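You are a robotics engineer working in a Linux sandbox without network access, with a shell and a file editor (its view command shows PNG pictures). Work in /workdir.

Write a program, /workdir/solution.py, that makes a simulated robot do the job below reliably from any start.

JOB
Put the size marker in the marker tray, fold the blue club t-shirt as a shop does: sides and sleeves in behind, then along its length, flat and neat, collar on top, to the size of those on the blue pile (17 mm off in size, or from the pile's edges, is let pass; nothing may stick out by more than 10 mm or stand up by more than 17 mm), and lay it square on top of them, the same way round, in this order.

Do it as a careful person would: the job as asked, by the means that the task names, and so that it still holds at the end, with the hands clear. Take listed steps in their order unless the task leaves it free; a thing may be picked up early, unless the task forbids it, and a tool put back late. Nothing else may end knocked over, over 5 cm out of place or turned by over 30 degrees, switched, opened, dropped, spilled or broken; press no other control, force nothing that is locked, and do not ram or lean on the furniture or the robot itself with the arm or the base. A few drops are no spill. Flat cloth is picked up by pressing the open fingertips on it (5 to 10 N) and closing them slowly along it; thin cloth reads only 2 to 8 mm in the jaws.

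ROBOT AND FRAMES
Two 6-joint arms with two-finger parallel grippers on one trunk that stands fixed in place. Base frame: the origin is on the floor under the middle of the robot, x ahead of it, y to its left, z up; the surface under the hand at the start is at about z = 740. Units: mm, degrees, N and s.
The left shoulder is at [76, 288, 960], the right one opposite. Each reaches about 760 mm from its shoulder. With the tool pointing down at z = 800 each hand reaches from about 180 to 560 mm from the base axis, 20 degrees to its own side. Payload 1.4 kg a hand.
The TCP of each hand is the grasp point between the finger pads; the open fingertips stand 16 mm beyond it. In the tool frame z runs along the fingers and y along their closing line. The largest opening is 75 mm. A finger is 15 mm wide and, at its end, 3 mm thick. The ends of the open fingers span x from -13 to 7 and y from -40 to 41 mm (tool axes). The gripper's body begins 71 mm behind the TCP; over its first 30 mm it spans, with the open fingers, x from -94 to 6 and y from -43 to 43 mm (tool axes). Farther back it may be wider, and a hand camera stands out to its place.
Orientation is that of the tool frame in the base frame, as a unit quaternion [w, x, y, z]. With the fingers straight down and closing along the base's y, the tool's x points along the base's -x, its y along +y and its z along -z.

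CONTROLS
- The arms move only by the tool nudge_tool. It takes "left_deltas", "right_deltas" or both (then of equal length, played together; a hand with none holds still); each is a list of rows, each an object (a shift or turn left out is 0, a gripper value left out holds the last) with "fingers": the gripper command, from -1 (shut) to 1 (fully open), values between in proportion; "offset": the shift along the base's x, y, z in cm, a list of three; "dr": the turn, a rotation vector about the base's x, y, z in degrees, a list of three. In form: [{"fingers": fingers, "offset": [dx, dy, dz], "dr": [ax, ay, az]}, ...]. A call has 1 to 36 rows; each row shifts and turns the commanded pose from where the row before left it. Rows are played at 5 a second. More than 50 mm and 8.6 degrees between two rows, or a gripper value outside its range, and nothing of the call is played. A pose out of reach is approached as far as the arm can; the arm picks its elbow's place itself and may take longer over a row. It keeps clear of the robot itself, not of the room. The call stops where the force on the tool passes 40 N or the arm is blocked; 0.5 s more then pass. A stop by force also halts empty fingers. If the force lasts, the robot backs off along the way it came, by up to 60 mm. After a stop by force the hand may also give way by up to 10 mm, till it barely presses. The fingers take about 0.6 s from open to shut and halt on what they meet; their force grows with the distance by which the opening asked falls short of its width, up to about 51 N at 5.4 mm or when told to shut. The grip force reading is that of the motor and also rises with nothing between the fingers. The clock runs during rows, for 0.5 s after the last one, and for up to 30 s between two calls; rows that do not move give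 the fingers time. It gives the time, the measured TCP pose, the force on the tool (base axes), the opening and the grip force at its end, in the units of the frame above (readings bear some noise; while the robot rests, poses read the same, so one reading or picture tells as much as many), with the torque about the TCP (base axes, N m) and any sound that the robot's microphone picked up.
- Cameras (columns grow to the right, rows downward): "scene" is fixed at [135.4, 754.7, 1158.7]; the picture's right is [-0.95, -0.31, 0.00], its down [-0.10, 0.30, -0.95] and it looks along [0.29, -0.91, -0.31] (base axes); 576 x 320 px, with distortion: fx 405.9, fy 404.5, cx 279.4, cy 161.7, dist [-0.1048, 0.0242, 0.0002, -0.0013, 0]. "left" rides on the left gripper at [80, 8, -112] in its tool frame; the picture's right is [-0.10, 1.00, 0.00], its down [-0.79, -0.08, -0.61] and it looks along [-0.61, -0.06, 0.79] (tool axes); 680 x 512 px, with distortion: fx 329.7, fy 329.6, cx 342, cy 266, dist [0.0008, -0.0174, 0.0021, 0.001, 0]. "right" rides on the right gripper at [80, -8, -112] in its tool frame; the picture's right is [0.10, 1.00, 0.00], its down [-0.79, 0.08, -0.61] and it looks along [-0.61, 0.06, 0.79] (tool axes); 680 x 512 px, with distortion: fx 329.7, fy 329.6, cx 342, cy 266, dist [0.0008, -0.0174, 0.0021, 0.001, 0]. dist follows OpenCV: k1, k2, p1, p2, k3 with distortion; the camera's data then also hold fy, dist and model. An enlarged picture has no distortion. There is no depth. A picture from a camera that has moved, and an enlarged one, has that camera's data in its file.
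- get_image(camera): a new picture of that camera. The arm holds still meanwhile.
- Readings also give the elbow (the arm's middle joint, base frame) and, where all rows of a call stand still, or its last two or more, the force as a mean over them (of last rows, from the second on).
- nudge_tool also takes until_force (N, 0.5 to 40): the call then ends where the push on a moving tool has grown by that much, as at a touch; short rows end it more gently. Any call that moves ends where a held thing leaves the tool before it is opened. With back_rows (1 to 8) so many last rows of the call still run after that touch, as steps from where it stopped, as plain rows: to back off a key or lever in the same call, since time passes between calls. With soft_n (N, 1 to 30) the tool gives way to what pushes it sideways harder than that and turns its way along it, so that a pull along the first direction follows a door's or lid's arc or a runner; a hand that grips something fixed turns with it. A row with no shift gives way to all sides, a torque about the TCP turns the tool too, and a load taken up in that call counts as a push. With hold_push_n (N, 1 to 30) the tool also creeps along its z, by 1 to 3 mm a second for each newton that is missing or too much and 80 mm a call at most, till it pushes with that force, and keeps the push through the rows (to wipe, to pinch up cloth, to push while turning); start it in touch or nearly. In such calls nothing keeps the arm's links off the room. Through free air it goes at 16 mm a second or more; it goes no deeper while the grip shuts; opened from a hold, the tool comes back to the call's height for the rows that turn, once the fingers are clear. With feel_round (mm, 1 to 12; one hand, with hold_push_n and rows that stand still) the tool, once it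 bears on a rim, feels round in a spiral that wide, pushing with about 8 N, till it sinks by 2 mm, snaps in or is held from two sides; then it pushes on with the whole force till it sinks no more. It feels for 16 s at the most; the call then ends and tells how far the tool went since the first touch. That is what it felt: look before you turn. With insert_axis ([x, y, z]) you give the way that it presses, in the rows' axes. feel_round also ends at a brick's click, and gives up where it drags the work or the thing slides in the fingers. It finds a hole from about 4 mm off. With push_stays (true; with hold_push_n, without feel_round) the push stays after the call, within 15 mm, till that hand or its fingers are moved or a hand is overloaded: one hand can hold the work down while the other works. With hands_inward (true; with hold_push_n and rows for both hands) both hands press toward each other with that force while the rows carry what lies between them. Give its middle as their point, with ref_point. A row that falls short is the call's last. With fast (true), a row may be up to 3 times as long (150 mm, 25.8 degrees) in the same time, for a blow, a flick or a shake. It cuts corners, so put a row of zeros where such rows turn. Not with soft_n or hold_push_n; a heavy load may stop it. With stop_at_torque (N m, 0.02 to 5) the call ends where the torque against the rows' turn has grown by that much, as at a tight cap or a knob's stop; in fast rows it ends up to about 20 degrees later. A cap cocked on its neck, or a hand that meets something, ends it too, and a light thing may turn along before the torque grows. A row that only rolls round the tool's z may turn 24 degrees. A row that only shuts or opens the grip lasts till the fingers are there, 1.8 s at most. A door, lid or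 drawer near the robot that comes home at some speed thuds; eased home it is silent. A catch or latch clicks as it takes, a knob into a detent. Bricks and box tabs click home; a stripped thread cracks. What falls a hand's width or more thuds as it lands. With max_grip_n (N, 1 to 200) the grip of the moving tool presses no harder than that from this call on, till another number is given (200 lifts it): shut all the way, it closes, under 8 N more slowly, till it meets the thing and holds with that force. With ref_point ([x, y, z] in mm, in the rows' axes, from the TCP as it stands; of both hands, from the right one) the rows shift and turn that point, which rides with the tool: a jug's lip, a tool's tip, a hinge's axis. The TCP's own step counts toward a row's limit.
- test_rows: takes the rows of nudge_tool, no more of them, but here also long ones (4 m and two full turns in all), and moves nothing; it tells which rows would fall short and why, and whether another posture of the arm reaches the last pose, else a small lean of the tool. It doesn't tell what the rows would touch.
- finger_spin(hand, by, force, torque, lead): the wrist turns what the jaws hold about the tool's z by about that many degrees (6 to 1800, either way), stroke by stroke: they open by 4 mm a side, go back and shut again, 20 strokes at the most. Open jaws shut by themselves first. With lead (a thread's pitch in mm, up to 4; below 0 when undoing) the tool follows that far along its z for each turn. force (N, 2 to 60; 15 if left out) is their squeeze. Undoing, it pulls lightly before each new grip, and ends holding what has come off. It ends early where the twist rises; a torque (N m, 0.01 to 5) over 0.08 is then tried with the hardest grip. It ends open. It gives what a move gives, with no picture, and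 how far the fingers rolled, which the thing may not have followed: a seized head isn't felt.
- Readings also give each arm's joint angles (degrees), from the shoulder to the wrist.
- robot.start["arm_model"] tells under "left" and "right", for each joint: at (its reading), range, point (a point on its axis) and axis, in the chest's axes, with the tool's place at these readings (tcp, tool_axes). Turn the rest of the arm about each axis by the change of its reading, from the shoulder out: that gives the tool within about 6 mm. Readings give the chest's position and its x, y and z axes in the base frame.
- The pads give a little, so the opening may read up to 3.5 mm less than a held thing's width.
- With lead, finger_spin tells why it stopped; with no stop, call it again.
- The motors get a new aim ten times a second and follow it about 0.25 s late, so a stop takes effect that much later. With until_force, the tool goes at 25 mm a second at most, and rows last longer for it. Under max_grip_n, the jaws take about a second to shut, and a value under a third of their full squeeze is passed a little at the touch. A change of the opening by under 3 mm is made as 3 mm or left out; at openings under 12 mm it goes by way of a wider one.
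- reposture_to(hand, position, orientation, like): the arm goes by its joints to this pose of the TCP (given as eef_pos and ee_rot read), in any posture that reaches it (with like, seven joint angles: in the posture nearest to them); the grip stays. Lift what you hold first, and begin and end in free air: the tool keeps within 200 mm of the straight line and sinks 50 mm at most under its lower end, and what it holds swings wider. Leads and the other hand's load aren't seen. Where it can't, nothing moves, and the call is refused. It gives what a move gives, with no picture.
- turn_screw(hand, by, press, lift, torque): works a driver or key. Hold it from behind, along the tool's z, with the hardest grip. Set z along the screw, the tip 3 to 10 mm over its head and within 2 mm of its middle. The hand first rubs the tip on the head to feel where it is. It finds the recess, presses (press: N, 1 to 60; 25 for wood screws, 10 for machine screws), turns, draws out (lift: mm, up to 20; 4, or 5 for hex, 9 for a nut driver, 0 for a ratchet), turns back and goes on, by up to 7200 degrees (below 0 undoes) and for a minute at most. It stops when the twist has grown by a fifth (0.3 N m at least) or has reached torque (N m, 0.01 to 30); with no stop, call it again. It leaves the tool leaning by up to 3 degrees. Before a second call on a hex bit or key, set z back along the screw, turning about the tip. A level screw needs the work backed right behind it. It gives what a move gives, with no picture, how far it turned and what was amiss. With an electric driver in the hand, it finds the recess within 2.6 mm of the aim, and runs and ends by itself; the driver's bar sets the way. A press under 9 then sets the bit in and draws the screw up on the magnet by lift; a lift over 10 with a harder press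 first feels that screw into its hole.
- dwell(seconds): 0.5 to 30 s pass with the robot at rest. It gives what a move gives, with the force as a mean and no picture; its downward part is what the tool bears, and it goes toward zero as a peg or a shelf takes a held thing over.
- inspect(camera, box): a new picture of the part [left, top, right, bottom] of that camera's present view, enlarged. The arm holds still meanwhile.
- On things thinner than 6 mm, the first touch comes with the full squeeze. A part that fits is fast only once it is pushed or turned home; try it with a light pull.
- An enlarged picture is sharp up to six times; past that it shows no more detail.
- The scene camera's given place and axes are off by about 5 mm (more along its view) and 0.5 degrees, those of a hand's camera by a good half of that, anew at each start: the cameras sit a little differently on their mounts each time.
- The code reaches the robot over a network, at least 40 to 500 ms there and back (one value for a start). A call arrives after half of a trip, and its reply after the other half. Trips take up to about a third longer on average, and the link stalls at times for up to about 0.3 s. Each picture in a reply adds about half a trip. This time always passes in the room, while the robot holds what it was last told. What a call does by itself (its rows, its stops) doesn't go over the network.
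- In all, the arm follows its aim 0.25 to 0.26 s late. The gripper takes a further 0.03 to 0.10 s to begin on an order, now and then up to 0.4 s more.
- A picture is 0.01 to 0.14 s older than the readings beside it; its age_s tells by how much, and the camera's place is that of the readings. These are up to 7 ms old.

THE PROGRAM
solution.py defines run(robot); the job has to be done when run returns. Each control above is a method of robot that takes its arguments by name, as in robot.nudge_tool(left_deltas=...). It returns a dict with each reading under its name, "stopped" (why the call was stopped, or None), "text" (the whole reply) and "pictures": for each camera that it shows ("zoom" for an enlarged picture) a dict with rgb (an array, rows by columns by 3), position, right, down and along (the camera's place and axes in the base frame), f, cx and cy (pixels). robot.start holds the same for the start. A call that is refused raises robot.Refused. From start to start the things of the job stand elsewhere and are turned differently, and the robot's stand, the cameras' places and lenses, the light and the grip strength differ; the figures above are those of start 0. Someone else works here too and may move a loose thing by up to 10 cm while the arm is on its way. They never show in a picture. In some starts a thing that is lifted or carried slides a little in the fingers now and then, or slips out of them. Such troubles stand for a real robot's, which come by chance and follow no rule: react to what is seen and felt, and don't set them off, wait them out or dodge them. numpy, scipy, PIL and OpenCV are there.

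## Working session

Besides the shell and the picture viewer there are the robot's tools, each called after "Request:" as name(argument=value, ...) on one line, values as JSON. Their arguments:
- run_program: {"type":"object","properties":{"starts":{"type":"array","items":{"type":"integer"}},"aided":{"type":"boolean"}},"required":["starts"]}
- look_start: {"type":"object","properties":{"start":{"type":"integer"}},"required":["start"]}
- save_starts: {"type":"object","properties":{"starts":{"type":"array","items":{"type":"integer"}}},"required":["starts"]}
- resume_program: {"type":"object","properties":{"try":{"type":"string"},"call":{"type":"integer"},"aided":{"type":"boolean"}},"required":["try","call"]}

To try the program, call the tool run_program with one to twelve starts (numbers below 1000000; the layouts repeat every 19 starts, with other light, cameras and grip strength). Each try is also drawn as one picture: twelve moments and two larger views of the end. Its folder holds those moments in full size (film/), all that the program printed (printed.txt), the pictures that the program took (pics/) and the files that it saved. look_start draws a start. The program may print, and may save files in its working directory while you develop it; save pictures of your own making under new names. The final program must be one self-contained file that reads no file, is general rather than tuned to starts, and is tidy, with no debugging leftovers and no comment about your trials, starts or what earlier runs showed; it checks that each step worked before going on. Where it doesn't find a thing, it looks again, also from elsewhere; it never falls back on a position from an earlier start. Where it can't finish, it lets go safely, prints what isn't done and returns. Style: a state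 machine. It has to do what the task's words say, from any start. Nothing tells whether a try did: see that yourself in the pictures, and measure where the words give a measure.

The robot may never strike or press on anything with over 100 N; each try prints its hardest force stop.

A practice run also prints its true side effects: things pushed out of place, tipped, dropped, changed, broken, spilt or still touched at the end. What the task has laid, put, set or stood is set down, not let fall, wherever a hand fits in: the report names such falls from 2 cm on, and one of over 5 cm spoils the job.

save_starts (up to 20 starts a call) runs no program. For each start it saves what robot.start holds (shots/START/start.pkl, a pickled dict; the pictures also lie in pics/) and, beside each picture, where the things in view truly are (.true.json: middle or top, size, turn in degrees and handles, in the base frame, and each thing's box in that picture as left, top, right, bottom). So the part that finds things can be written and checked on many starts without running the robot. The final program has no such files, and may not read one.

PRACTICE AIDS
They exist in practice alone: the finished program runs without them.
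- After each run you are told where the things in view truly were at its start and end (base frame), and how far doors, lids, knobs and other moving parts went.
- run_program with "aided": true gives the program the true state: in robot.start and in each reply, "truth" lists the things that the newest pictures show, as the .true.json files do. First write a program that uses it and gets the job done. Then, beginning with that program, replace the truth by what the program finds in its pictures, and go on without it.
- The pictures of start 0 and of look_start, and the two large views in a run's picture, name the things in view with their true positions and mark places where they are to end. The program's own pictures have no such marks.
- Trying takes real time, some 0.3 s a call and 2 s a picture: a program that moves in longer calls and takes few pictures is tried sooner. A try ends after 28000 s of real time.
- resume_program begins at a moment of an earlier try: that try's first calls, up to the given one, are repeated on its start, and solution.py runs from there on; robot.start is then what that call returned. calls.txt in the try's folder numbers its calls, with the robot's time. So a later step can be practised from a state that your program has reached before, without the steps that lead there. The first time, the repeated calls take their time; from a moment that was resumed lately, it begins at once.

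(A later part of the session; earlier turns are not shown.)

```bash
cd /workdir && cat m4_job.py
```

```text
# ---------------------------------------------------------------- the job

# Looks at the flat shirt for the left hand, mirrored for the right one:
# mm short of its middle, mm aside, height, degrees of spin, least lean and sideways tilt.
SURVEY = [(100, 60, 1000, 0, 6, 25), (0, 75, 880, 80, 0, 0), (150, -60, 875, 20, 16, 25), (100, 0, 875, -60, 0, 25),
          (150, 75, 875, -60, 16, -25), (0, 0, 930, 0, 0, -25)]

# Folding the sides: the first fold's distance from the middle, that between both folds, the degrees by which they
# close in toward the collar, where the sleeves spread them again, and where along a fold the hands pinch.
FIRST_FOLD, BETWEEN_FOLDS, TAPER = 91.0, 164.0, 1.4
SIDE_PINCHES = {"left": 186.0, "right": -214.0}

# Folding along the length: where along the strip the hands pinch and how far in from its edges; how far from its
# middle line they usually are, have to be at least, and keep while it hangs, as a taut fold spreads the shoulders.
HALFWAY, INSETS = -21.0, {"left": 21.0, "right": 26.0}
USUAL_ACROSS, LEAST_ACROSS, HANGING_ACROSS = 63.0, 58.0, 58.0
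# Degrees by which the hands lean outward as they pinch, roll farther outward to keep the side folds shut while the
# strip hangs, and pitch toward the robot to lay the fold level.
LEANS, ROLL, PITCH = {"left": 43.0, "right": 5.0}, 32.0, 25.0
HOLD_GIVE = (4, 30, 6)  # degrees that the hands may roll, pitch and yaw out of each other's and the wall's way
# The way that draws the hanging hem over the pile's far edge and lays the strip down toward its near edge:
# mm along the pile, height, and the shares of roll and pitch.
LAYING = [(140, 1025, 1, 0), (140, 975, 1, 0), (76, 970, 1, 0), (12, 937, 0.7, 0.2), (-49, 880, 0.2, 0.7),
          (-80, 840, 0, 1), (-91, 822, 0, 1)]
WIPE = 36.0      # how far the opened fingers go on from there, to lay the pinched ridge down
LET_PASS = 17.0  # how far the laid shirt may be off in size, or from the pile's edges

# Grip readings: nothing held, both layers of the shirt, and the shirt with a folded side.
EMPTY, TWO_LAYERS, FOUR_LAYERS = 1.3, 2.5, 4.7

Marker = namedtuple("Marker", "x y yaw base_z")


def distance(first, second):
    return np.hypot(first[0] - second[0], first[1] - second[1])


class Job:
    """The state machine: each state does a step, checks it and returns the next state."""

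    def __init__(self, robot):
        self.robot, self.rig = robot, Rig(robot)
        self.views = []  # pictures that show the table
        self.shirt = self.pile = self.pile_home = self.tray = None
        self.to_do = ["put the size marker in its tray", "fold the shirt", "lay it on the pile"]
        self.overhang = 0.0  # how far cloth reaches over the edges of the finished pile
        self.bulge = None    # where the laid shirt's sides reach out farthest, along and across the pile
        self.visits = Counter()

    def run(self):
        after_trouble = {self.fold_side: self.check_sides, self.turn_strip: self.check_sides,
                         self.wipe_fold: self.withdraw, self.pat_side: self.check_laid,
                         self.return_pile: self.check_pile}
        state = self.survey
        while state is not None:
            self.visits[state] += 1
            if self.visits[state] > 5:
                print("Giving up at the step", state.__name__)
                self.rig.let_go()
                tidy = self.pile_home is not None and not self.visits[self.check_pile]
                state = self.check_pile if tidy else None
                continue
            try:
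                state = state()
            except (Trouble, self.robot.Refused) as trouble:
                print(f"{state.__name__}: {trouble}")
                self.rig.let_go()
                state = after_trouble.get(state, state)
        if self.overhang > LET_PASS:
            self.to_do.append(f"square the pile, which is {self.overhang:.0f} mm off")
        if self.pile_home is not None and distance(self.pile, self.pile_home) > 45:
            self.to_do.append("push the pile back to its place")
        print("Not done: " + "; ".join(self.to_do) if self.to_do else "Done.")

    # Finding things

    def survey(self):
        """Looks at the flat shirt from many sides, which calibrates the arms and shows the table."""
        rig = self.rig
        if self.visits[self.survey] > 1:
            rig.travel(self.overview((450, 150 * (self.visits[self.survey] - 3))))
        views = [rig.look(hand) for hand in HANDS]
        frame, score = match_shirt(views + [View(self.robot.get_image(camera="scene")["pictures"]["scene"])])
        if score < 0.4:
            raise Trouble("the shirt isn't in sight")
        rig.table = rig.table._replace(left=frame.y + 300)
        rough, sightings = [(view, fix) for view in views if (fix := sight(view, frame))], []
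        self.views = []
        for hand, other in (HANDS, HANDS[::-1]):
            rig.park(other)
            for look in SURVEY:
                if rough + sightings:
                    frame, _ = rig.calibrate(rough + sightings, frame)
                self.views += rig.look_from({hand: self.survey_pose(hand, frame.at(0, 0), *look)})
                if fix := sight(self.views[-1], frame):
                    sightings.append((self.views[-1], fix))
        if min(sum(view.hand == hand for view, _ in sightings) for hand in HANDS) < 3:
            raise Trouble("too few pictures show the shirt lying flat")
        frame, misfits = rig.calibrate(sightings, frame)
        if np.median(misfits) > 4:
            raise Trouble("the pictures of the shirt don't agree")
        for view in self.views:
            view.centre, view.axes = rig.camera(view, rig.arms[view.hand].errors)
        self.shirt, rig.table = Shirt(frame, []), find_table(self.views, frame)
        return self.find_pile_and_tray

    def survey_pose(self, hand, middle, short, aside, height, spin, lean, tilt):
        arm, side = self.rig.arms[hand], SIDE[hand]
        way = bearing(middle - arm.base)
        radius = np.clip(distance(middle, arm.base) - short, 330, 440)
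        tip = arm.base * [1, 1, 0] + radius * toward(way) + side * aside * toward(way + 90) + height * UP
        return Pose(tip, turn(side * tilt * toward(way)) @ arm.reaching(tip, way + side * spin, lean, spare=14).axes)

    def look_down(self, spot, z, height):
        return self.rig.look_from({"right": self.rig.viewpoint("right", np.array([spot[0], spot[1], z]), height)})[0]

    def seek(self, name, finder, spots, z, height):
        """Looks at one spot after the other, and again at what is found till it lies still in mid-picture."""
        for spot in spots:
            for _ in range(3):
                view = self.look_down(spot, z, height)
                place = finder(view, spot)
                if place is None:
                    break
                if distance(place, spot) < 40:
                    return place, view
                spot = place
        raise Trouble(f"the {name} isn't in sight")

    def spots_round(self, place):
        """A place, and then others all over the table's right half."""
        table = self.rig.table
        return [place] + [(table.near + ahead, table.right + aside) for aside in (190, 380) for ahead in (170, 380)]

    def measure_pile(self, guess):
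        self.pile, view = self.seek("pile", find_pile, self.spots_round(guess), PILE_Z, 1020)
        return view

    def find_pile_and_tray(self):
        rig = self.rig
        rig.park("left")
        self.views.append(self.measure_pile((rig.table.near + 170, rig.table.right + 190)))
        rig.table = find_table(self.views, self.shirt.frame)
        self.tray, _ = self.seek("tray", find_tray, self.spots_round(self.pile.at(220, 0)), TRAY_FLOOR_Z, 930)
        return self.move_marker

    def overview(self, middle):
        """The stop from which each hand sees its half of the shirt."""
        targets = {hand: np.array([middle[0], middle[1] + 70 * side, CLOTH_Z]) for hand, side in SIDE.items()}
        return {hand: self.rig.viewpoint(hand, targets[hand], 1020, 19, -22 * side) for hand, side in SIDE.items()}

    def measure_shirt(self, guess):
        """Fits the shirt and its folds to what both hands see from above."""
        edges = [shirt_edges(view, guess) for view in self.rig.look_from(self.overview(guess.frame))]
        joint, _ = fit_edges(tuple(np.vstack(parts) for parts in zip(*edges)), FLAT, guess, fold_doubt=(3, 10))
        fits, misses = zip(*(fit_edges(each, FLAT, joint) for each in edges))
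        misses = np.concatenate(misses)
        if (misses < 4).sum() < 0.4 * (misses < 25).sum() + 100:
            raise Trouble("the shirt doesn't lie as it should")
        self.shirt = Shirt(Frame(*np.mean([fit.frame for fit in fits], 0)), np.mean([fit.folds for fit in fits], 0))

    # The marker

    def find_marker(self, view, around):
        """The marker with the height of what it lies on: the pile, the tray or the table."""
        for base_z in (PILE_Z, TRAY_FLOOR_Z):
            place = find_marker(view, around, base_z)
            if place is not None and (np.abs(self.pile.local(place.at(0, 0))) < (125, 105)).all() == (base_z == PILE_Z):
                return Marker(*place, base_z)
        return None

    def move_marker(self):
        rig = self.rig
        marker, _ = self.seek("size marker", self.find_marker, self.spots_round(self.pile.at(-30, 0)), PILE_Z, 950)
        view = rig.look_from(rig.eased(raised(self.marker_grasp(marker), 55)), 64)[0]
        seen = find_marker(view, marker, marker.base_z, reach=14)
        if seen is None or abs(wrapped(2 * (seen.yaw - marker.yaw))) > 36:
            raise Trouble("the size marker is no longer where it was")
        grasp = self.marker_grasp(marker._replace(x=seen.x, y=seen.y))
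        rig.lower(grasp, 0)
        rig.set_fingers(["right"], 0, max_grip_n=25)
        if abs(rig.opening("right") - MARKER_WIDTH) > 5:
            raise Trouble("the size marker isn't between the fingers")
        lean = np.degrees(np.arcsin(-grasp["right"].axes[2, 0]))
        rig.carry(self.low_way(grasp, self.tray_pose(lean)), 25, MARKER_WIDTH - 10)
        seen = find_tray(rig.look("right"), self.tray)
        if seen and distance(seen, self.tray) > 15:
            self.tray = seen
        rig.carry([rig.eased(raised(self.tray_pose(lean), 22))], 20, MARKER_WIDTH - 10)
        rig.set_down(rig.eased(self.tray_pose(lean)))
        rig.release(["right"], 56)
        rig.move([rig.eased(raised(self.tray_pose(lean), 80))], step=20)
        return self.check_marker

    def marker_grasp(self, marker):
        tip = np.array([marker.x, marker.y, marker.base_z + 7])
        grasps = [{"right": Pose(tip, tool_axes(facing, 26, facing))} for facing in (marker.yaw - 90, marker.yaw + 90)]
        return self.rig.eased(min(grasps, key=lambda grasp: self.rig.faults(grasp).sum()))

    def low_way(self, first, last):
        """Stops so low that the marker can't fall far, yet clears pile and tray if it slides to the fingertips."""
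        stops = [first]
        for share in np.linspace(0, 1, 13):
            tip = blend(first["right"], last["right"], share).tip
            beyond = (np.abs(self.pile.local(tip)) - (112, 98)).max()
            tip[2] = PILE_Z + np.interp(beyond, (0, 38, 62), (33, 29, -10))
            axes = blend(first["right"], last["right"], min(1, 1.6 * share)).axes
            stops.append(self.rig.eased({"right": Pose(tip, axes)}))
        return stops[1:]

    def tray_pose(self, lean):
        facing = (self.tray.yaw + 90) % 180 - 90
        tip = self.tray.at(0, 0, TRAY_FLOOR_Z + 8) + 3 * toward(facing)
        return {"right": Pose(tip, tool_axes(facing, lean, facing))}

    def check_marker(self):
        self.tray, view = self.seek("tray", find_tray, self.spots_round(self.tray), TRAY_FLOOR_Z, 930)
        marker = find_marker(view, self.tray, TRAY_FLOOR_Z)
        if marker is None or (np.abs(self.tray.local(marker.at(0, 0))) > (10, 32)).any():
            return self.move_marker
        self.to_do.pop(0)
        return self.turn_shirt

    # Sliding and pinching cloth

    def slide(self, frames, spots, z, stretch):
        """Presses both hands on the shirt at their spots (along, across, facing) and slides it through the frames."""
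        rig = self.rig
        apart = np.subtract(spots["left"], spots["right"])[:2]
        apart = apart / np.linalg.norm(apart) * stretch / 2

        def pose(hand, frame, share):
            tip, facing = frame.at(*(spots[hand][:2] + SIDE[hand] * share * apart), z), frame.yaw + spots[hand][2]
            backward = abs(wrapped(facing - bearing(tip - rig.arms[hand].base))) > 90
            return rig.arms[hand].reaching(tip, facing, heading=facing + 180 * backward, spare=10)

        way = [frames[0]] + [Frame(*frame) for ends in zip(frames, frames[1:]) for frame in np.linspace(*ends, 5)[1:]]
        stops = [rig.eased({hand: pose(hand, frame, index / (len(way) - 1)) for hand in HANDS})
                 for index, frame in enumerate(way)]
        rig.travel(rig.eased(raised(stops[0], 70)), 40)
        rig.lower(stops[0], 1)
        rig.drag(stops[1:], 4, 12)

    def corrected(self, stop, views):
        """The stop with each hand shifted by how the cloth near it lies in its own picture."""
        result = {}
        for view in views:
            pose = stop[view.hand]
            points, normals = shirt_edges(view, self.shirt)
            near = np.linalg.norm(points - pose.tip[:2], axis=1) < 130
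            shift = np.zeros(3)
            if near.sum() > 50:
                seen, _ = fit_edges((points[near], normals[near]), FLAT, self.shirt, (10, 10, 0.3), (0.01, 0.01))
                shift[:2] = seen.frame.world(self.shirt.frame.local(pose.tip)) - pose.tip[:2]
            result[view.hand] = Pose(pose.tip + shift * (np.linalg.norm(shift) < 20), pose.axes)
        return result

    def pinch_up(self, stop, opening, push, enough, short=3, outward=0):
        """Pinches the cloth with both hands, and harder with a hand that has got too few layers."""
        rig, hands = self.rig, HANDS
        for extra in (0, 2, 4):
            rig.lower({hand: stop[hand] for hand in hands}, short)
            rig.pinch(hands, opening, push + extra)
            hands = [hand for hand in HANDS if rig.opening(hand) < enough]
            if not hands or extra == 4:
                break
            rig.press({hand: [fingers(opening)] * 2 for hand in hands}, push)
            rig.move([raised({hand: stop[hand] for hand in hands}, 60)], step=20)
            stop = {hand: Pose(pose.tip + SIDE[hand] * outward, pose.axes) for hand, pose in stop.items()}
        if min(rig.opening(hand) for hand in HANDS) < EMPTY:
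            raise Trouble("the fingers got no cloth")
        return rig.pose("left").tip, rig.pose("right").tip

    # Folding the sides

    def turn_shirt(self):
        """Slides the shirt round till it lies across the table, where both hands can fold its sides."""
        table = self.rig.table
        clear_y = max(self.pile.y + 390, self.tray.y + 355, 40)
        goal = Frame(max(450, table.near + 275), min(clear_y, table.left - 310), 90)
        self.rig.park("right")
        self.measure_shirt(self.shirt)
        if abs(wrapped(self.shirt.frame.yaw - 87)) < 10 and distance(self.shirt.frame, goal) < 50:
            return self.fold_side
        self.slide([self.shirt.frame, goal], {"left": (150, 100, -40), "right": (-170, -110, -20)}, CLOTH_Z, 8)
        self.shirt = Shirt(goal._replace(yaw=85), [])
        return self.turn_shirt

    def along_fold(self, line, span, z):
        """Both hands on a line, closing across it and leant as far as it takes to reach."""
        def pose(hand):
            tip, facing = line.at(SIDE[hand] * span / 2, 0, z), line.yaw - 90 - 90 * SIDE[hand]
            poses = [Pose(tip, tool_axes(facing, lean, line.yaw - 90)) for lean in range(0, 60, 3)]
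            return next((pose for pose in poses if self.rig.arms[hand].solve(pose)[1].min() > 6), poses[-1])

        return {hand: pose(hand) for hand in HANDS}

    def fold_side(self):
        """Lifts the shirt by a fold line till side and sleeve hang, and lays it down again over them."""
        rig, (frame, folds) = self.rig, self.shirt
        if len(folds) == 0:
            side, width, height = 1, FIRST_FOLD, 185
            short = frame.at(0, width)[0] - max(295, rig.table.near + 70)
        else:
            side, width, height, short = -1, np.clip(BETWEEN_FOLDS - folds[0][1], 72, 78), 168, 0
        line = frame.moved(np.mean(list(SIDE_PINCHES.values())), side * width, -side * TAPER)
        stop = self.along_fold(line, SIDE_PINCHES["left"] - SIDE_PINCHES["right"], CLOTH_Z)
        rig.travel(rig.eased(raised(stop, 70)), 36)
        left, right = self.pinch_up(self.corrected(stop, [rig.look(hand) for hand in HANDS]), 36, 7, TWO_LAYERS)
        line, span = Frame(*(left + right)[:2] / 2, bearing(left - right)), np.linalg.norm(left - right)

        def at(inward, up, pull):
            return self.along_fold(line.moved(0, -side * inward), span + pull, CLOTH_Z + up)

        rig.carry([at(10, 25, 8), at(70, 85, 8), at(height - 5, height, 8)], 22, EMPTY)
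        rig.carry([at(height - 35, height - 20, 8), at(70 - 0.5 * short, 85, 8), at(20 - 0.8 * short, 30, 4),
                   at(8 - short, 10, 0)], 18, EMPTY)
        rig.release(HANDS, 22)
        self.shirt = Shirt(frame.moved(0, side * (short + 10)), list(folds) + [(side * (90 - TAPER), width)])
        rig.move([at(-3 - short, 30, 0), at(-8 - short, 80, 0)], step=15)
        return self.check_sides

    def check_sides(self):
        self.measure_shirt(self.shirt)
        return self.fold_side if len(self.shirt.folds) < 2 else self.turn_strip

    def turn_strip(self):
        """Slides the strip round till it points the same way as the pile."""
        frame, table = self.shirt.frame, self.rig.table
        goal = Frame(max(470, table.near + 255), min(20, table.left - 330), 2)
        self.slide([frame, Frame((frame.x + goal.x) / 2 + 20, frame.y - 10, frame.yaw / 3), goal],
                   {"left": (130, 35, -40), "right": (-110, -35, -20)}, 746, 5)
        self.shirt = Shirt(goal._replace(yaw=6), self.shirt.folds)
        return self.make_room

    # Folding along the length, onto the pile

    def holding(self, frame, across, z, share=0.0, pitch=0.0):
        """Both hands on the strip's fold, which runs across a frame; they come closer together as they roll."""
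        across -= share * max(0, across - HANGING_ACROSS)
        return {hand: Pose(frame.at(0, side * across, z), turn(pitch * PITCH * toward(frame.yaw - 90))
                           @ tool_axes(frame.yaw - 90 * side, LEANS[hand] + share * ROLL, frame.yaw - 90 * side))
                for hand, side in SIDE.items()}

    def holding_through(self, places, across):
        """Close stops through places (frame, height, shares of roll and pitch), at which the hands hold the fold."""
        places = np.array([(*frame, *rest) for frame, *rest in places])
        stop, stops = self.rig.poses(), []
        for first, second in zip(places, places[1:]):
            for place in np.linspace(first, second, int(np.linalg.norm(second - first) / 40) + 2)[1:]:
                wanted = self.holding(Frame(*place[:3]), across, *place[3:])
                stop = self.rig.eased(wanted, HOLD_GIVE, place[2], after=stop)
                stops.append(stop)
        return stops

    def crowding(self, pile):
        """How far the hands have to turn from how they should hold the shirt over a pile; up to 1 does no harm."""
        worst = 0
        for (along, *rest), most in ((LAYING[0], (6, 28, 12)), (LAYING[2], (6, 28, 12)), (LAYING[-1], (4, 90, 20))):
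            wanted = self.holding(pile.moved(along), USUAL_ACROSS, *rest)
            eased = self.rig.eased(wanted, HOLD_GIVE, pile.yaw)
            turns = np.array([turn_between(wanted[hand].axes, eased[hand].axes) for hand in HANDS])
            worst = max(worst, (np.abs(turns @ turn(pile.yaw * UP)) / most).max(), self.rig.faults(eased).max() / 1.5)
        return worst

    def make_room(self):
        """Draws the pile aside where the wall or the left arm's reach leave the hands no room."""
        rig = self.rig
        rig.park("left")
        self.measure_pile(self.pile)
        self.pile_home = self.pile_home or self.pile
        pile = self.pile
        x = pile.x + max(0, STAND[0] + 43 - min(pile.at(LAYING[-1][0], side * USUAL_ACROSS)[0] for side in (1, -1)))
        y = min(pile.y + np.arange(0, 260, 10), key=lambda y: max(1, self.crowding(Frame(x, y, pile.yaw))) + y / 400)
        shift = np.array([x - pile.x, y - pile.y, 0])
        if np.linalg.norm(shift) < (11 if self.visits[self.make_room] < 3 else 23):
            return self.lay_on_pile
        # In short stretches, so that the top shirt can't come off even if it slides on the others.
        stops = [{"right": rig.arms["right"].reaching(pile.at(0, 0, PILE_Z + 3) + share * shift, 0, heading=0)}
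                 for share in np.linspace(0, 1, int(np.linalg.norm(shift) / 75) + 2)]
        for first, last in zip(stops, stops[1:]):
            rig.travel(raised(first, 70), 60)
            rig.lower(first, 1)
            rig.drag([last], 13, 5, within=7)
        self.pile = Frame(x, y, pile.yaw)
        return self.make_room

    def lay_on_pile(self):
        """Lifts the strip by its middle till it hangs doubled, and lays it on the pile with the collar on top."""
        rig, pile = self.rig, self.pile
        self.measure_shirt(self.shirt)
        line, half_width = between_folds(self.shirt, HALFWAY)
        if abs(line.yaw) > 25:
            return self.turn_strip
        stop = self.holding(line.moved(0, (INSETS["right"] - INSETS["left"]) / 2),
                            max(half_width - sum(INSETS.values()) / 2, LEAST_ACROSS), 750)
        rig.travel(rig.eased(raised(stop, 70)), 64)
        left, right = self.pinch_up(stop, 64, 9, FOUR_LAYERS, -7, 3 * toward(line.yaw + 90))
        aside = line.local((left + right) / 2)[1] + 5
        line, pile = Frame(*(left + right)[:2] / 2, line.yaw), pile.moved(0, aside)
        across = np.linalg.norm(left - right) / 2 + 6
        lifting = [(line, 745, 0, 0), (line, 772, 0, 0), (line.moved(10), 880, 0.8, 0),
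                   (line.moved(10), *LAYING[0][1:])]
        laying = [(pile.moved(along), *rest) for along, *rest in LAYING]
        for places, step in ((lifting, 26), ([lifting[-1], laying[0]], 26), (laying[:-2], 18), (laying[-3:], 14)):
            rig.carry(self.holding_through(places, across), step, EMPTY)
        rig.release(HANDS, 26)
        return self.wipe_fold

    def shifted(self, along, up):
        """The stop with both hands so far along the pile and up from where they are, and a little farther apart."""
        return self.rig.eased({hand: Pose(Frame(*tip[:2], self.pile.yaw).at(along, 2 * SIDE[hand], tip[2] + up), axes)
                               for hand, (tip, axes) in self.rig.poses().items()}, (4, 10, 6), self.pile.yaw)

    def wipe_fold(self):
        """Lays the pinched ridge down with the far fingers, as far as the stand leaves them room."""
        room = min(pose.tip[0] for pose in self.rig.poses().values()) - STAND[0] - 18
        wipe = np.clip(room, 10, WIPE)
        self.rig.move([self.shifted(-wipe / 2, 0), self.shifted(-wipe, 2)], step=16)
        return self.withdraw

    def withdraw(self):
        """Lifts the opened fingers off the fold."""
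        if min(pose.tip[2] for pose in self.rig.poses().values()) > FREE_Z - 5:
            return self.check_laid
        self.rig.move([self.shifted(2, 30), self.shifted(16, 60), self.shifted(30, 90)], step=18)
        return self.withdraw

    # Squaring the pile

    def check_laid(self):
        """Looks whether the shirt lies on the pile with its print up and within the pile's edges."""
        self.rig.park("left")
        view = self.look_down(self.pile.at(-45, 0), LAID_Z, 1060)
        if find_laid(view, self.pile, self.pile.yaw) is None:
            print("The shirt doesn't lie neatly on the pile.")
            return self.return_pile
        self.to_do, self.overhang, self.bulge = [], overhang(view, self.pile), bulge(view, self.pile)
        if abs(self.bulge[1]) > PILE_HALF[1] + LET_PASS / 2 and self.visits[self.pat_side] < 2:
            return self.pat_side
        return self.return_pile

    def push(self, first, last, z):
        """Pushes from one place to another with the flat of the open fingers; the places point away from the pile."""
        def at(place, height):
            return {"right": Pose(place.at(0, 0, height), tool_axes(place.yaw))}

        rig = self.rig
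        rig.travel(rig.eased(at(first, FREE_Z)))
        rig.move([rig.eased(at(first, z + 25))])
        rig.move([rig.eased(at(first, z))], step=12)
        rig.move([at(last, z)], step=6)
        rig.move([rig.eased(at(last.moved(30), height)) for height in (z + 5, FREE_Z)], step=20)

    def pat_side(self):
        """Pushes a bulge of the laid shirt in, a little past the pile's edge because it springs back."""
        along, across = self.bulge
        edge = self.pile.moved(np.clip(along, -40, 50), np.sign(across) * PILE_HALF[1], np.sign(across) * 90)
        self.push(edge.moved(abs(across) - PILE_HALF[1] + 22), edge, PILE_Z - 1)
        return self.check_laid

    def return_pile(self):
        """Pushes the pile back to where it was, at least once if it was drawn aside."""
        pile, home = self.pile, self.pile_home._replace(x=self.pile.x)
        if pile.y - home.y < (18 if self.visits[self.check_pile] else 7):
            self.rig.park("right")
            return None
        self.push(pile.moved(0, PILE_HALF[1] + 35, 93), home.moved(0, PILE_HALF[1] - 4, 93), TABLE_Z + 10)
        self.pile = home
        return self.check_pile

    def check_pile(self):
        """Looks where the pile has got to; the push also squares shirts that had slid on one another."""
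        finder = partial(find_laid, yaw=self.pile.yaw)
        self.pile, view = self.seek("pile", finder, self.spots_round(self.pile), LAID_Z, 1050)
        self.overhang = min(self.overhang, overhang(view, self.pile))
        return self.return_pile


def run(robot):
    Job(robot).run()
```

```bash
cd /workdir && grep -n "truth\|open(\|imwrite\|pickle" solution.py | head
```

```text
(no output)
```

Request:
run_program(starts=[274,275,276,277,278,279,280,281,282,283,284,285], aided=false)

```text
start 274: the program ran to its end; ended at 424 s after 207 calls; force stops 0; side effects: none; picture: runs/089_start274/film.png
truly, at the start (base frame, mm): size marker middle [279.0, -558.0, 812.0], turned -90.0 degrees; tray top [555.0, -525.0, 744.0], turned -90.0 degrees; blue club t-shirt middle [437.0, -112.0, 742.0], its own corners (two of the hem, then the upper outer ends) [[184.0, 19.0, 742.0], [232.0, -310.0, 742.0], [587.0, -345.0, 743.0], [514.0, 154.0, 743.0]], the middle of its top edge [638.0, -83.0, 742.0], 100% lying open; folded club t-shirt middle [324.0, -559.0, 792.0], turned -90.0 degrees; folded club t-shirt middle [332.0, -554.0, 771.0], turned -89.0 degrees; folded club t-shirt middle [324.0, -562.0, 750.0], turned -92.0 degrees; marker tray middle [555.0, -525.0, 748.0], turned -90.0 degrees
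truly, at the end (base frame, mm): size marker middle [555.0, -527.0, 754.0], turned -1.0 degrees; tray top [555.0, -525.0, 744.0], turned -90.0 degrees; blue club t-shirt middle [292.0, -554.0, 816.0], its own corners (two of the hem, then the upper outer ends) [[391.0, -491.0, 811.0], [389.0, -598.0, 812.0], [332.0, -513.0, 824.0], [382.0, -545.0, 808.0]], the middle of its top edge [402.0, -589.0, 807.0], 28% lying open; folded club t-shirt middle [305.0, -558.0, 792.0], turned -92.0 degrees; folded club t-shirt middle [314.0, -552.0, 771.0], turned -89.0 degrees; folded club t-shirt middle [309.0, -551.0, 750.0], turned -89.0 degrees
move_marker: the size marker is no longer where it was
Done.

start 275: the program ran to its end; ended at 340 s after 157 calls; force stops 0; side effects: none; picture: runs/089_start275/film.png
truly, at the start (base frame, mm): size marker middle [297.0, -262.0, 812.0], turned -86.0 degrees; tray top [555.0, -325.0, 744.0], turned -90.0 degrees; blue club t-shirt middle [500.0, 104.0, 742.0], its own corners (two of the hem, then the upper outer ends) [[292.0, 299.0, 742.0], [249.0, -31.0, 742.0], [581.0, -161.0, 743.0], [647.0, 339.0, 743.0]], the middle of its top edge [701.0, 78.0, 742.0], 100% lying open; folded club t-shirt middle [342.0, -259.0, 792.0], turned -85.0 degrees; folded club t-shirt middle [349.0, -250.0, 771.0], turned -84.0 degrees; folded club t-shirt middle [344.0, -258.0, 750.0], turned -87.0 degrees; marker tray middle [555.0, -325.0, 748.0], turned -90.0 degrees
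truly, at the end (base frame, mm): size marker middle [557.0, -326.0, 754.0], turned 1.0 degrees; tray top [555.0, -325.0, 744.0], turned -90.0 degrees; blue club t-shirt middle [334.0, -261.0, 818.0], its own corners (two of the hem, then the upper outer ends) [[427.0, -233.0, 814.0], [398.0, -241.0, 816.0], [378.0, -203.0, 823.0], [398.0, -239.0, 817.0]], the middle of its top edge [448.0, -263.0, 804.0], 27% lying open; folded club t-shirt middle [344.0, -259.0, 792.0], turned -85.0 degrees; folded club t-shirt middle [350.0, -249.0, 771.0], turned -84.0 degrees; folded club t-shirt middle [345.0, -258.0, 750.0], turned -87.0 degrees; marker tray middle [555.0, -325.0, 748.0], turned -90.0 degrees
move_marker: the size marker is no longer where it was
Done.

start 276: the program ran to its end; ended at 372 s after 162 calls; force stops 0; side effects: none; picture: runs/089_start276/film.png
truly, at the start (base frame, mm): size marker middle [303.0, -291.0, 812.0], turned -96.0 degrees; tray top [555.0, -325.0, 744.0], turned -90.0 degrees; blue club t-shirt middle [466.0, 71.0, 742.0], its own corners (two of the hem, then the upper outer ends) [[220.0, 215.0, 742.0], [252.0, -116.0, 742.0], [604.0, -169.0, 743.0], [556.0, 334.0, 743.0]], the middle of its top edge [668.0, 91.0, 742.0], 100% lying open; folded club t-shirt middle [348.0, -297.0, 792.0], turned -96.0 degrees; folded club t-shirt middle [354.0, -296.0, 771.0], turned -95.0 degrees; folded club t-shirt middle [347.0, -304.0, 750.0], turned -98.0 degrees; marker tray middle [555.0, -325.0, 748.0], turned -90.0 degrees
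truly, at the end (base frame, mm): size marker middle [559.0, -326.0, 754.0], turned 0.0 degrees; tray top [555.0, -325.0, 744.0], turned -90.0 degrees; blue club t-shirt middle [328.0, -303.0, 817.0], its own corners (two of the hem, then the upper outer ends) [[423.0, -293.0, 817.0], [403.0, -323.0, 820.0], [394.0, -259.0, 824.0], [392.0, -303.0, 815.0]], the middle of its top edge [439.0, -322.0, 804.0], 28% lying open; folded club t-shirt middle [338.0, -302.0, 792.0], turned -97.0 degrees; folded club t-shirt middle [345.0, -308.0, 771.0], turned -96.0 degrees; folded club t-shirt middle [339.0, -309.0, 750.0], turned -98.0 degrees; marker tray middle [555.0, -325.0, 748.0], turned -90.0 degrees
Done.

start 277: the program ran to its end; ended at 388 s after 160 calls; force stops 0; side effects: none; picture: runs/089_start277/film.png
truly, at the start (base frame, mm): size marker middle [300.0, -309.0, 812.0], turned -80.0 degrees; tray top [555.0, -325.0, 744.0], turned -90.0 degrees; blue club t-shirt middle [479.0, 115.0, 742.0], its own corners (two of the hem, then the upper outer ends) [[204.0, 192.0, 742.0], [319.0, -121.0, 742.0], [673.0, -83.0, 743.0], [500.0, 391.0, 743.0]], the middle of its top edge [669.0, 185.0, 742.0], 100% lying open; folded club t-shirt middle [345.0, -302.0, 792.0], turned -80.0 degrees; folded club t-shirt middle [351.0, -291.0, 771.0], turned -79.0 degrees; folded club t-shirt middle [347.0, -298.0, 750.0], turned -82.0 degrees; marker tray middle [555.0, -325.0, 748.0], turned -90.0 degrees
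truly, at the end (base frame, mm): size marker middle [560.0, -328.0, 754.0], turned -2.0 degrees; tray top [555.0, -325.0, 744.0], turned -90.0 degrees; blue club t-shirt middle [327.0, -311.0, 817.0], its own corners (two of the hem, then the upper outer ends) [[408.0, -270.0, 813.0], [414.0, -323.0, 813.0], [358.0, -249.0, 818.0], [389.0, -287.0, 816.0]], the middle of its top edge [447.0, -297.0, 804.0], 27% lying open; folded club t-shirt middle [345.0, -308.0, 792.0], turned -80.0 degrees; folded club t-shirt middle [352.0, -303.0, 771.0], turned -79.0 degrees; folded club t-shirt middle [348.0, -306.0, 750.0], turned -82.0 degrees; marker tray middle [555.0, -325.0, 748.0], turned -90.0 degrees
Done.

start 278: the program ran to its end; ended at 326 s after 157 calls; force stops 0; side effects: none; picture: runs/089_start278/film.png
truly, at the start (base frame, mm): size marker middle [303.0, -279.0, 812.0], turned -105.0 degrees; tray top [555.0, -325.0, 744.0], turned -90.0 degrees; blue club t-shirt middle [525.0, 110.0, 742.0], its own corners (two of the hem, then the upper outer ends) [[274.0, 245.0, 742.0], [317.0, -86.0, 742.0], [672.0, -126.0, 743.0], [606.0, 375.0, 743.0]], the middle of its top edge [726.0, 136.0, 742.0], 100% lying open; folded club t-shirt middle [346.0, -291.0, 792.0], turned -105.0 degrees; folded club t-shirt middle [352.0, -293.0, 771.0], turned -104.0 degrees; folded club t-shirt middle [344.0, -296.0, 750.0], turned -106.0 degrees; marker tray middle [555.0, -325.0, 748.0], turned -90.0 degrees
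truly, at the end (base frame, mm): size marker middle [560.0, -328.0, 754.0], turned -180.0 degrees; tray top [555.0, -325.0, 744.0], turned -90.0 degrees; blue club t-shirt middle [324.0, -292.0, 817.0], its own corners (two of the hem, then the upper outer ends) [[413.0, -284.0, 812.0], [397.0, -343.0, 807.0], [381.0, -245.0, 818.0], [385.0, -280.0, 811.0]], the middle of its top edge [439.0, -332.0, 804.0], 28% lying open; folded club t-shirt middle [335.0, -298.0, 792.0], turned -106.0 degrees; folded club t-shirt middle [341.0, -302.0, 771.0], turned -105.0 degrees; folded club t-shirt middle [334.0, -299.0, 750.0], turned -107.0 degrees; marker tray middle [555.0, -325.0, 748.0], turned -90.0 degrees
Done.

start 279: the program ran to its end; ended at 382 s after 174 calls; force stops 0; side effects: none; picture: runs/089_start279/film.png
truly, at the start (base frame, mm): size marker middle [251.0, -256.0, 812.0], turned -90.0 degrees; tray top [505.0, -325.0, 744.0], turned -90.0 degrees; blue club t-shirt middle [451.0, 65.0, 742.0], its own corners (two of the hem, then the upper outer ends) [[208.0, 215.0, 742.0], [232.0, -117.0, 742.0], [583.0, -178.0, 743.0], [548.0, 325.0, 743.0]], the middle of its top edge [653.0, 80.0, 742.0], 100% lying open; folded club t-shirt middle [296.0, -257.0, 792.0], turned -90.0 degrees; folded club t-shirt middle [304.0, -251.0, 771.0], turned -89.0 degrees; folded club t-shirt middle [296.0, -260.0, 750.0], turned -91.0 degrees; marker tray middle [505.0, -325.0, 748.0], turned -90.0 degrees
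truly, at the end (base frame, mm): size marker middle [510.0, -326.0, 754.0], turned -2.0 degrees; tray top [505.0, -325.0, 744.0], turned -90.0 degrees; blue club t-shirt middle [284.0, -256.0, 817.0], its own corners (two of the hem, then the upper outer ends) [[386.0, -197.0, 814.0], [376.0, -284.0, 816.0], [329.0, -201.0, 822.0], [348.0, -245.0, 808.0]], the middle of its top edge [395.0, -276.0, 804.0], 27% lying open; folded club t-shirt middle [300.0, -257.0, 792.0], turned -89.0 degrees; folded club t-shirt middle [307.0, -251.0, 771.0], turned -88.0 degrees; folded club t-shirt middle [299.0, -260.0, 750.0], turned -91.0 degrees; marker tray middle [505.0, -325.0, 748.0], turned -90.0 degrees
move_marker: the size marker is no longer where it was
Done.

start 280: the program ran to its end; ended at 362 s after 174 calls; force stops 0; side effects: none; picture: runs/089_start280/film.png
truly, at the start (base frame, mm): size marker middle [348.0, -388.0, 812.0], turned -96.0 degrees; tray top [605.0, -375.0, 744.0], turned -90.0 degrees; blue club t-shirt middle [530.0, 53.0, 742.0], its own corners (two of the hem, then the upper outer ends) [[273.0, 177.0, 742.0], [331.0, -151.0, 742.0], [686.0, -176.0, 743.0], [600.0, 321.0, 743.0]], the middle of its top edge [730.0, 88.0, 742.0], 100% lying open; folded club t-shirt middle [393.0, -393.0, 792.0], turned -96.0 degrees; folded club t-shirt middle [399.0, -393.0, 771.0], turned -95.0 degrees; folded club t-shirt middle [393.0, -400.0, 750.0], turned -97.0 degrees; marker tray middle [605.0, -375.0, 748.0], turned -90.0 degrees
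truly, at the end (base frame, mm): size marker middle [605.0, -375.0, 754.0], turned -1.0 degrees; tray top [605.0, -375.0, 744.0], turned -90.0 degrees; blue club t-shirt middle [354.0, -399.0, 817.0], its own corners (two of the hem, then the upper outer ends) [[444.0, -368.0, 814.0], [445.0, -425.0, 809.0], [405.0, -360.0, 817.0], [421.0, -394.0, 811.0]], the middle of its top edge [467.0, -426.0, 804.0], 27% lying open; folded club t-shirt middle [372.0, -398.0, 792.0], turned -95.0 degrees; folded club t-shirt middle [377.0, -402.0, 771.0], turned -95.0 degrees; folded club t-shirt middle [370.0, -401.0, 750.0], turned -95.0 degrees
Done.

start 281: the program ran to its end; ended at 369 s after 163 calls; force stops 0; side effects: none; picture: runs/089_start281/film.png
truly, at the start (base frame, mm): size marker middle [282.0, -316.0, 812.0], turned -88.0 degrees; tray top [555.0, -325.0, 744.0], turned -90.0 degrees; blue club t-shirt middle [506.0, 99.0, 742.0], its own corners (two of the hem, then the upper outer ends) [[246.0, 216.0, 742.0], [313.0, -110.0, 742.0], [669.0, -125.0, 743.0], [568.0, 369.0, 743.0]], the middle of its top edge [705.0, 140.0, 742.0], 100% lying open; folded club t-shirt middle [327.0, -315.0, 792.0], turned -88.0 degrees; folded club t-shirt middle [335.0, -307.0, 771.0], turned -86.0 degrees; folded club t-shirt middle [329.0, -316.0, 750.0], turned -89.0 degrees; marker tray middle [555.0, -325.0, 748.0], turned -90.0 degrees
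truly, at the end (base frame, mm): size marker middle [556.0, -327.0, 754.0], turned 0.0 degrees; tray top [555.0, -325.0, 744.0], turned -90.0 degrees; blue club t-shirt middle [303.0, -325.0, 816.0], its own corners (two of the hem, then the upper outer ends) [[398.0, -276.0, 809.0], [409.0, -359.0, 817.0], [338.0, -255.0, 823.0], [357.0, -325.0, 820.0]], the middle of its top edge [415.0, -339.0, 811.0], 27% lying open; folded club t-shirt middle [320.0, -325.0, 792.0], turned -87.0 degrees; folded club t-shirt middle [328.0, -319.0, 771.0], turned -86.0 degrees; folded club t-shirt middle [323.0, -320.0, 750.0], turned -88.0 degrees; marker tray middle [555.0, -325.0, 748.0], turned -90.0 degrees
Done.

start 282: the program ran to its end; ended at 409 s after 167 calls; force stops 0; side effects: none; picture: runs/089_start282/film.png
truly, at the start (base frame, mm): size marker middle [274.0, -232.0, 812.0], turned -90.0 degrees; tray top [555.0, -275.0, 744.0], turned -90.0 degrees; blue club t-shirt middle [478.0, 165.0, 742.0], its own corners (two of the hem, then the upper outer ends) [[245.0, 329.0, 742.0], [248.0, -4.0, 742.0], [595.0, -86.0, 743.0], [590.0, 418.0, 743.0]], the middle of its top edge [681.0, 167.0, 742.0], 100% lying open; folded club t-shirt middle [319.0, -234.0, 792.0], turned -90.0 degrees; folded club t-shirt middle [327.0, -228.0, 771.0], turned -89.0 degrees; folded club t-shirt middle [319.0, -237.0, 750.0], turned -92.0 degrees; marker tray middle [555.0, -275.0, 748.0], turned -90.0 degrees
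truly, at the end (base frame, mm): size marker middle [558.0, -276.0, 754.0], turned 180.0 degrees; tray top [555.0, -275.0, 744.0], turned -90.0 degrees; blue club t-shirt middle [299.0, -242.0, 818.0], its own corners (two of the hem, then the upper outer ends) [[403.0, -217.0, 815.0], [390.0, -260.0, 819.0], [341.0, -189.0, 819.0], [358.0, -240.0, 811.0]], the middle of its top edge [408.0, -265.0, 804.0], 26% lying open; folded club t-shirt middle [316.0, -243.0, 792.0], turned -92.0 degrees; folded club t-shirt middle [324.0, -244.0, 771.0], turned -91.0 degrees; folded club t-shirt middle [319.0, -246.0, 750.0], turned -92.0 degrees; marker tray middle [555.0, -275.0, 748.0], turned -90.0 degrees
Done.

start 283: the program ran to its end; ended at 296 s after 142 calls; force stops 0; side effects: none; picture: runs/089_start283/film.png
truly, at the start (base frame, mm): size marker middle [289.0, -290.0, 812.0], turned -82.0 degrees; tray top [555.0, -325.0, 744.0], turned -90.0 degrees; blue club t-shirt middle [470.0, 109.0, 742.0], its own corners (two of the hem, then the upper outer ends) [[211.0, 228.0, 742.0], [274.0, -98.0, 742.0], [631.0, -117.0, 743.0], [534.0, 378.0, 743.0]], the middle of its top edge [669.0, 148.0, 742.0], 100% lying open; folded club t-shirt middle [334.0, -285.0, 792.0], turned -82.0 degrees; folded club t-shirt middle [340.0, -274.0, 771.0], turned -81.0 degrees; folded club t-shirt middle [336.0, -282.0, 750.0], turned -84.0 degrees; marker tray middle [555.0, -325.0, 748.0], turned -90.0 degrees
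truly, at the end (base frame, mm): size marker middle [558.0, -324.0, 754.0], turned 1.0 degrees; tray top [555.0, -325.0, 744.0], turned -90.0 degrees; blue club t-shirt middle [324.0, -284.0, 816.0], its own corners (two of the hem, then the upper outer ends) [[408.0, -220.0, 816.0], [391.0, -289.0, 810.0], [358.0, -216.0, 821.0], [403.0, -296.0, 817.0]], the middle of its top edge [446.0, -280.0, 804.0], 29% lying open; folded club t-shirt middle [336.0, -285.0, 792.0], turned -82.0 degrees; folded club t-shirt middle [341.0, -274.0, 771.0], turned -81.0 degrees; folded club t-shirt middle [337.0, -282.0, 750.0], turned -83.0 degrees; marker tray middle [555.0, -325.0, 748.0], turned -90.0 degrees
Done.

start 284: the program ran to its end; ended at 323 s after 153 calls; force stops 0; side effects: none; picture: runs/089_start284/film.png
truly, at the start (base frame, mm): size marker middle [301.0, -294.0, 812.0], turned -78.0 degrees; tray top [555.0, -325.0, 744.0], turned -90.0 degrees; blue club t-shirt middle [471.0, 100.0, 742.0], its own corners (two of the hem, then the upper outer ends) [[226.0, 246.0, 742.0], [255.0, -86.0, 742.0], [608.0, -141.0, 743.0], [563.0, 362.0, 743.0]], the middle of its top edge [673.0, 118.0, 742.0], 100% lying open; folded club t-shirt middle [346.0, -286.0, 792.0], turned -78.0 degrees; folded club t-shirt middle [351.0, -275.0, 771.0], turned -77.0 degrees; folded club t-shirt middle [348.0, -282.0, 750.0], turned -80.0 degrees; marker tray middle [555.0, -325.0, 748.0], turned -90.0 degrees
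truly, at the end (base frame, mm): size marker middle [558.0, -325.0, 754.0], turned 0.0 degrees; tray top [555.0, -325.0, 744.0], turned -90.0 degrees; blue club t-shirt middle [330.0, -290.0, 816.0], its own corners (two of the hem, then the upper outer ends) [[415.0, -240.0, 815.0], [426.0, -301.0, 812.0], [363.0, -233.0, 816.0], [390.0, -270.0, 812.0]], the middle of its top edge [448.0, -283.0, 804.0], 27% lying open; folded club t-shirt middle [346.0, -286.0, 792.0], turned -78.0 degrees; folded club t-shirt middle [352.0, -275.0, 771.0], turned -77.0 degrees; folded club t-shirt middle [348.0, -282.0, 750.0], turned -80.0 degrees; marker tray middle [555.0, -325.0, 748.0], turned -90.0 degrees
move_marker: the size marker is no longer where it was
Done.

start 285: the program ran to its end; ended at 332 s after 158 calls; force stops 0; side effects: none; picture: runs/089_start285/film.png
truly, at the start (base frame, mm): size marker middle [284.0, -279.0, 812.0], turned -88.0 degrees; tray top [555.0, -275.0, 744.0], turned -90.0 degrees; blue club t-shirt middle [505.0, 131.0, 742.0], its own corners (two of the hem, then the upper outer ends) [[273.0, 297.0, 742.0], [274.0, -36.0, 742.0], [621.0, -121.0, 743.0], [619.0, 384.0, 743.0]], the middle of its top edge [708.0, 132.0, 742.0], 100% lying open; folded club t-shirt middle [330.0, -278.0, 792.0], turned -88.0 degrees; folded club t-shirt middle [337.0, -271.0, 771.0], turned -87.0 degrees; folded club t-shirt middle [331.0, -279.0, 750.0], turned -90.0 degrees; marker tray middle [555.0, -275.0, 748.0], turned -90.0 degrees
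truly, at the end (base frame, mm): size marker middle [559.0, -278.0, 754.0], turned 0.0 degrees; tray top [555.0, -275.0, 744.0], turned -90.0 degrees; blue club t-shirt middle [313.0, -288.0, 815.0], its own corners (two of the hem, then the upper outer ends) [[400.0, -265.0, 820.0], [416.0, -326.0, 813.0], [354.0, -229.0, 817.0], [348.0, -273.0, 822.0]], the middle of its top edge [426.0, -299.0, 808.0], 28% lying open; folded club t-shirt middle [325.0, -287.0, 792.0], turned -88.0 degrees; folded club t-shirt middle [333.0, -285.0, 771.0], turned -87.0 degrees; folded club t-shirt middle [327.0, -286.0, 750.0], turned -89.0 degrees; marker tray middle [555.0, -275.0, 748.0], turned -90.0 degrees
Done.
```

```bash
cd /workdir && python3 -W ignore meas.py 089; cat meas.py; cat fin.py
```

```text
 274 L  86  91 100 115 112 R  88  87  88  91  93 W 174 178 189 205 205 far 113 | move_marker: the size marker is no longer where it was / Done.
 275 L  88  85  87  89  87 R  89  88  90  95  97 W 177 174 177 184 184 far 127 | move_marker: the size marker is no longer where it was / Done.
 276 L  88  85  91  92  90 R  89  91  94  95  98 W 177 177 185 188 187 far 117 | Done.
 277 L  84  82  83  88  88 R  86  88  86  86  86 W 170 170 170 174 174 far 112 | Done.
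 278 L  88  89  92  94  93 R  90  91  95  92  87 W 178 180 187 187 180 far 122 | Done.
 279 L  85  85  88  91  92 R  85  88  92  98 101 W 170 172 180 189 192 far 110 | move_marker: the size marker is no longer where it was / Done.
 280 L  86  86  87  89  85 R  93  96 100  97 101 W 179 182 187 186 186 far 117 | Done.
 281 L  79  81  85  93  90 R  84  87  91  95  97 W 164 169 177 188 187 far 111 | Done.
 282 L  85  82  82  83  82 R  97  98 101  95  91 W 182 180 183 178 173 far 121 | Done.
 283 L  85  86  91  97  94 R  87  87  87  89  90 W 172 172 178 186 184 far 116 | Done.
 284 L  83  85  86  86  82 R  86  90  93  96 101 W 170 175 179 182 183 far 115 | move_marker: the size marker is no longer where it was / Done.
 285 L  87  89  92  97  93 R  88  88  94  99 102 W 175 177 186 196 195 far 115 | Done.
# meas.py RUN [starts]: replays the calibration from a clean run's own pictures, measures the laid shirt on the pile -> tmp/a.png
import sys, glob, json, pickle, os
exec(open('/workdir/main.py').read())
from PIL import Image
S0 = pickle.load(open('/workdir/shots/3/start.pkl', 'rb'))
def pic(f):
    d = json.load(open(f[:-4]+'.json')); d['rgb'] = np.array(Image.open(f).convert('RGB')); return d
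def cam(p): return np.array(p['position'], float), Rotation.from_matrix(np.c_[p['right'], p['down'], p['along']]).as_matrix()
class Bot:
    start = S0
    def get_image(s, camera): return {'pictures': {camera: s.p}}
def view_of(rig, f):
    h = f.split('_')[-1][:-4]; p = rig.robot.p = pic(f); w, x, y, z = S0[h+'_ee_rot']; A0 = Rotation.from_quat([x, y, z, w]).as_matrix(); c0, C0 = cam(S0['pictures'][h]); c, C = cam(p)
    A = C @ C0.T @ A0; q = Rotation.from_matrix(A).as_quat()
    rig.state = dict(S0); rig.state.update({h+'_ee_rot': [q[3], *q[:3]], h+'_eef_pos': c - A @ A0.T @ (c0 - S0[h+'_eef_pos']), h+'_gripper_width': 75})
    return rig.look(h)
def picture(v, F, R, z, s=.6):
    P = F.world(np.stack(np.meshgrid(np.arange(R, -R, -s), np.arange(R, -R, -s), indexing='ij'), -1)); px = v.project(np.dstack([P, np.full(P.shape[:2], z)])).astype(np.float32)
    return np.ascontiguousarray((255*(cv2.remap(v.rgb, px[..., 0], px[..., 1], cv2.INTER_LINEAR)/255)**.7).astype(np.uint8)[..., ::-1])
def one(d):
    fs = sorted(f for f in glob.glob(d+'/pics/*.png') if f.endswith(('left.png', 'right.png')) and '/000_' not in f); rig = Rig(Bot())
    V = [view_of(rig, f) for f in fs[:14]]; frame, _ = match_shirt(V[:2]+[View(pic(d+'/pics/000_scene.png'))]); S = []
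    for v, f in zip(V, fs):
        v = view_of(rig, f)
        if fix := sight(v, frame): S.append((v, fix)); frame, _ = rig.calibrate(S, frame)
    frame, _ = rig.calibrate(S[2:], frame)
    last = max(i for i, f in enumerate(fs) if f.endswith('left.png') and pic(f)['position'][2] > 1000)      # the look at the strip before it is lifted
    before, after = view_of(rig, fs[last-1]), view_of(rig, fs[last+2])
    F = next(p for d in (0, 100, 200) if (p := find_pile(before, before.centre + [d, 0, 0])))
    P, N = after.edges(818, 830); L = F.local(P); N = N @ turn(F.yaw*UP)[:2, :2]
    def side(s, g):
        m = (abs(L[:, 0]-s) < 12) & (g*L[:, 1] > 55) & (g*L[:, 1] < 140) & (g*N[:, 1] > .5); return np.median(L[m, 1]) if m.sum() > 2 else np.nan
    l, r = (np.array([side(s, g) for s in (-90, -45, 0, 45, 75)]) for g in (1, -1))
    L2 = F.local(after.edges(808, 830)[0]); far = L2[(abs(L2[:, 1]) < 110) & (L2[:, 0] < 140), 0].max()
    f = lambda a: ' '.join('  .' if np.isnan(x) else f'{x:3.0f}' for x in a); n = d.split('start')[1]
    im = picture(after, F, 150, 820); c, a, b = int(150/.6), int(114.5/.6), int(94.5/.6); cv2.rectangle(im, (c-b, c-a), (c+b, c+a), (0, 255, 255), 1)
    im = cv2.resize(im, (266, 266), interpolation=cv2.INTER_AREA); cv2.putText(im, n, (2, 14), 0, .5, (0, 255, 0), 1)
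    cv2.imwrite(f'/workdir/tmp/m_{n}.png', im)
    return f"{n:>4} L {f(l)} R {f(-r)} W {f(l-r)} far {far:.0f} | " + open(d+'/printed.txt').read().strip().replace('\n', ' / ')[:150], im
if __name__ == '__main__':
    ds = sorted((d for d in glob.glob(f'/workdir/runs/{sys.argv[1]}_start*') if len(sys.argv) < 3 or d.split('start')[1] in sys.argv[2].split(',')), key=lambda d: int(d.split('start')[1])); T = []
    for d in ds:
        try: t, im = one(d); T.append(im); print(t, flush=True)
        except Exception as e: print(d, 'NOT MEASURED', repr(e)[:100], open(d+'/printed.txt').read()[:300])
    T += [T[0]*0]*(-len(T) % 6); cv2.imwrite('/workdir/tmp/a.png', np.vstack([np.hstack(T[i:i+6]) for i in range(0, len(T), 6)]))
# fin.py RUN "start:x,y,turn ..." : last look of each try against the true end place of the top pile shirt -> tmp/a.png, side views -> tmp/b.png
import sys
exec(open('/workdir/meas.py').read().split("if __name__")[0])
from multiprocessing import Pool
def last(item):
    n, rest = item.split(':'); x, y, t = map(float, rest.split(',')); d = f'/workdir/runs/{sys.argv[1]}_start{n}'
    fs = sorted(f for f in glob.glob(d+'/pics/*.png') if f.endswith(('left.png', 'right.png')) and '/000_' not in f); rig = Rig(Bot())
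    V = [view_of(rig, f) for f in fs[:14]]; frame, _ = match_shirt(V[:2]+[View(pic(d+'/pics/000_scene.png'))]); S = []
    for v, f in zip(V, fs):
        v = view_of(rig, f)
        if fix := sight(v, frame): S.append((v, fix)); frame, _ = rig.calibrate(S, frame)
    frame, _ = rig.calibrate(S[2:], frame)
    k = max(i for i, f in enumerate(fs) if f.endswith('left.png') and pic(f)['position'][2] > 1000)
    after = view_of(rig, fs[-1]); F = Frame(x, y, t+90)
    P, N = after.edges(818, 830); L = F.local(P); N = N @ turn(F.yaw*UP)[:2, :2]
    def side(s, g):
        m = (abs(L[:, 0]-s) < 12) & (g*L[:, 1] > 55) & (g*L[:, 1] < 140) & (g*N[:, 1] > .5); return np.median(L[m, 1]) if m.sum() > 2 else np.nan
    l, r = (np.array([side(s, g) for s in (-90, -45, 0, 45, 75)]) for g in (1, -1))
    L2 = F.local(after.edges(808, 830)[0]); far = L2[(abs(L2[:, 1]) < 110) & (L2[:, 0] < 140), 0].max()
    f = lambda a: ' '.join('  .' if np.isnan(x) else f'{x:3.0f}' for x in a)
    im = picture(after, F, 150, 820); c, a, b = int(150/.6), int(114.5/.6), int(94.5/.6); cv2.rectangle(im, (c-b, c-a), (c+b, c+a), (0, 255, 255), 1)
    im = cv2.resize(im, (266, 266), interpolation=cv2.INTER_AREA); cv2.putText(im, n, (2, 14), 0, .5, (0, 255, 0), 1)
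    return f"{n:>4} looks {len(fs)-k-2} L {f(l)} R {f(-r)} W {f(l-r)} far {far:.0f}", im
with Pool(4) as p: R = p.map(last, sys.argv[2].split())
for t, _ in R: print(t)
T = [im for _, im in R]; T += [T[0]*0]*(-len(T) % 6); cv2.imwrite('/workdir/tmp/a.png', np.vstack([np.hstack(T[i:i+6]) for i in range(0, len(T), 6)]))
```

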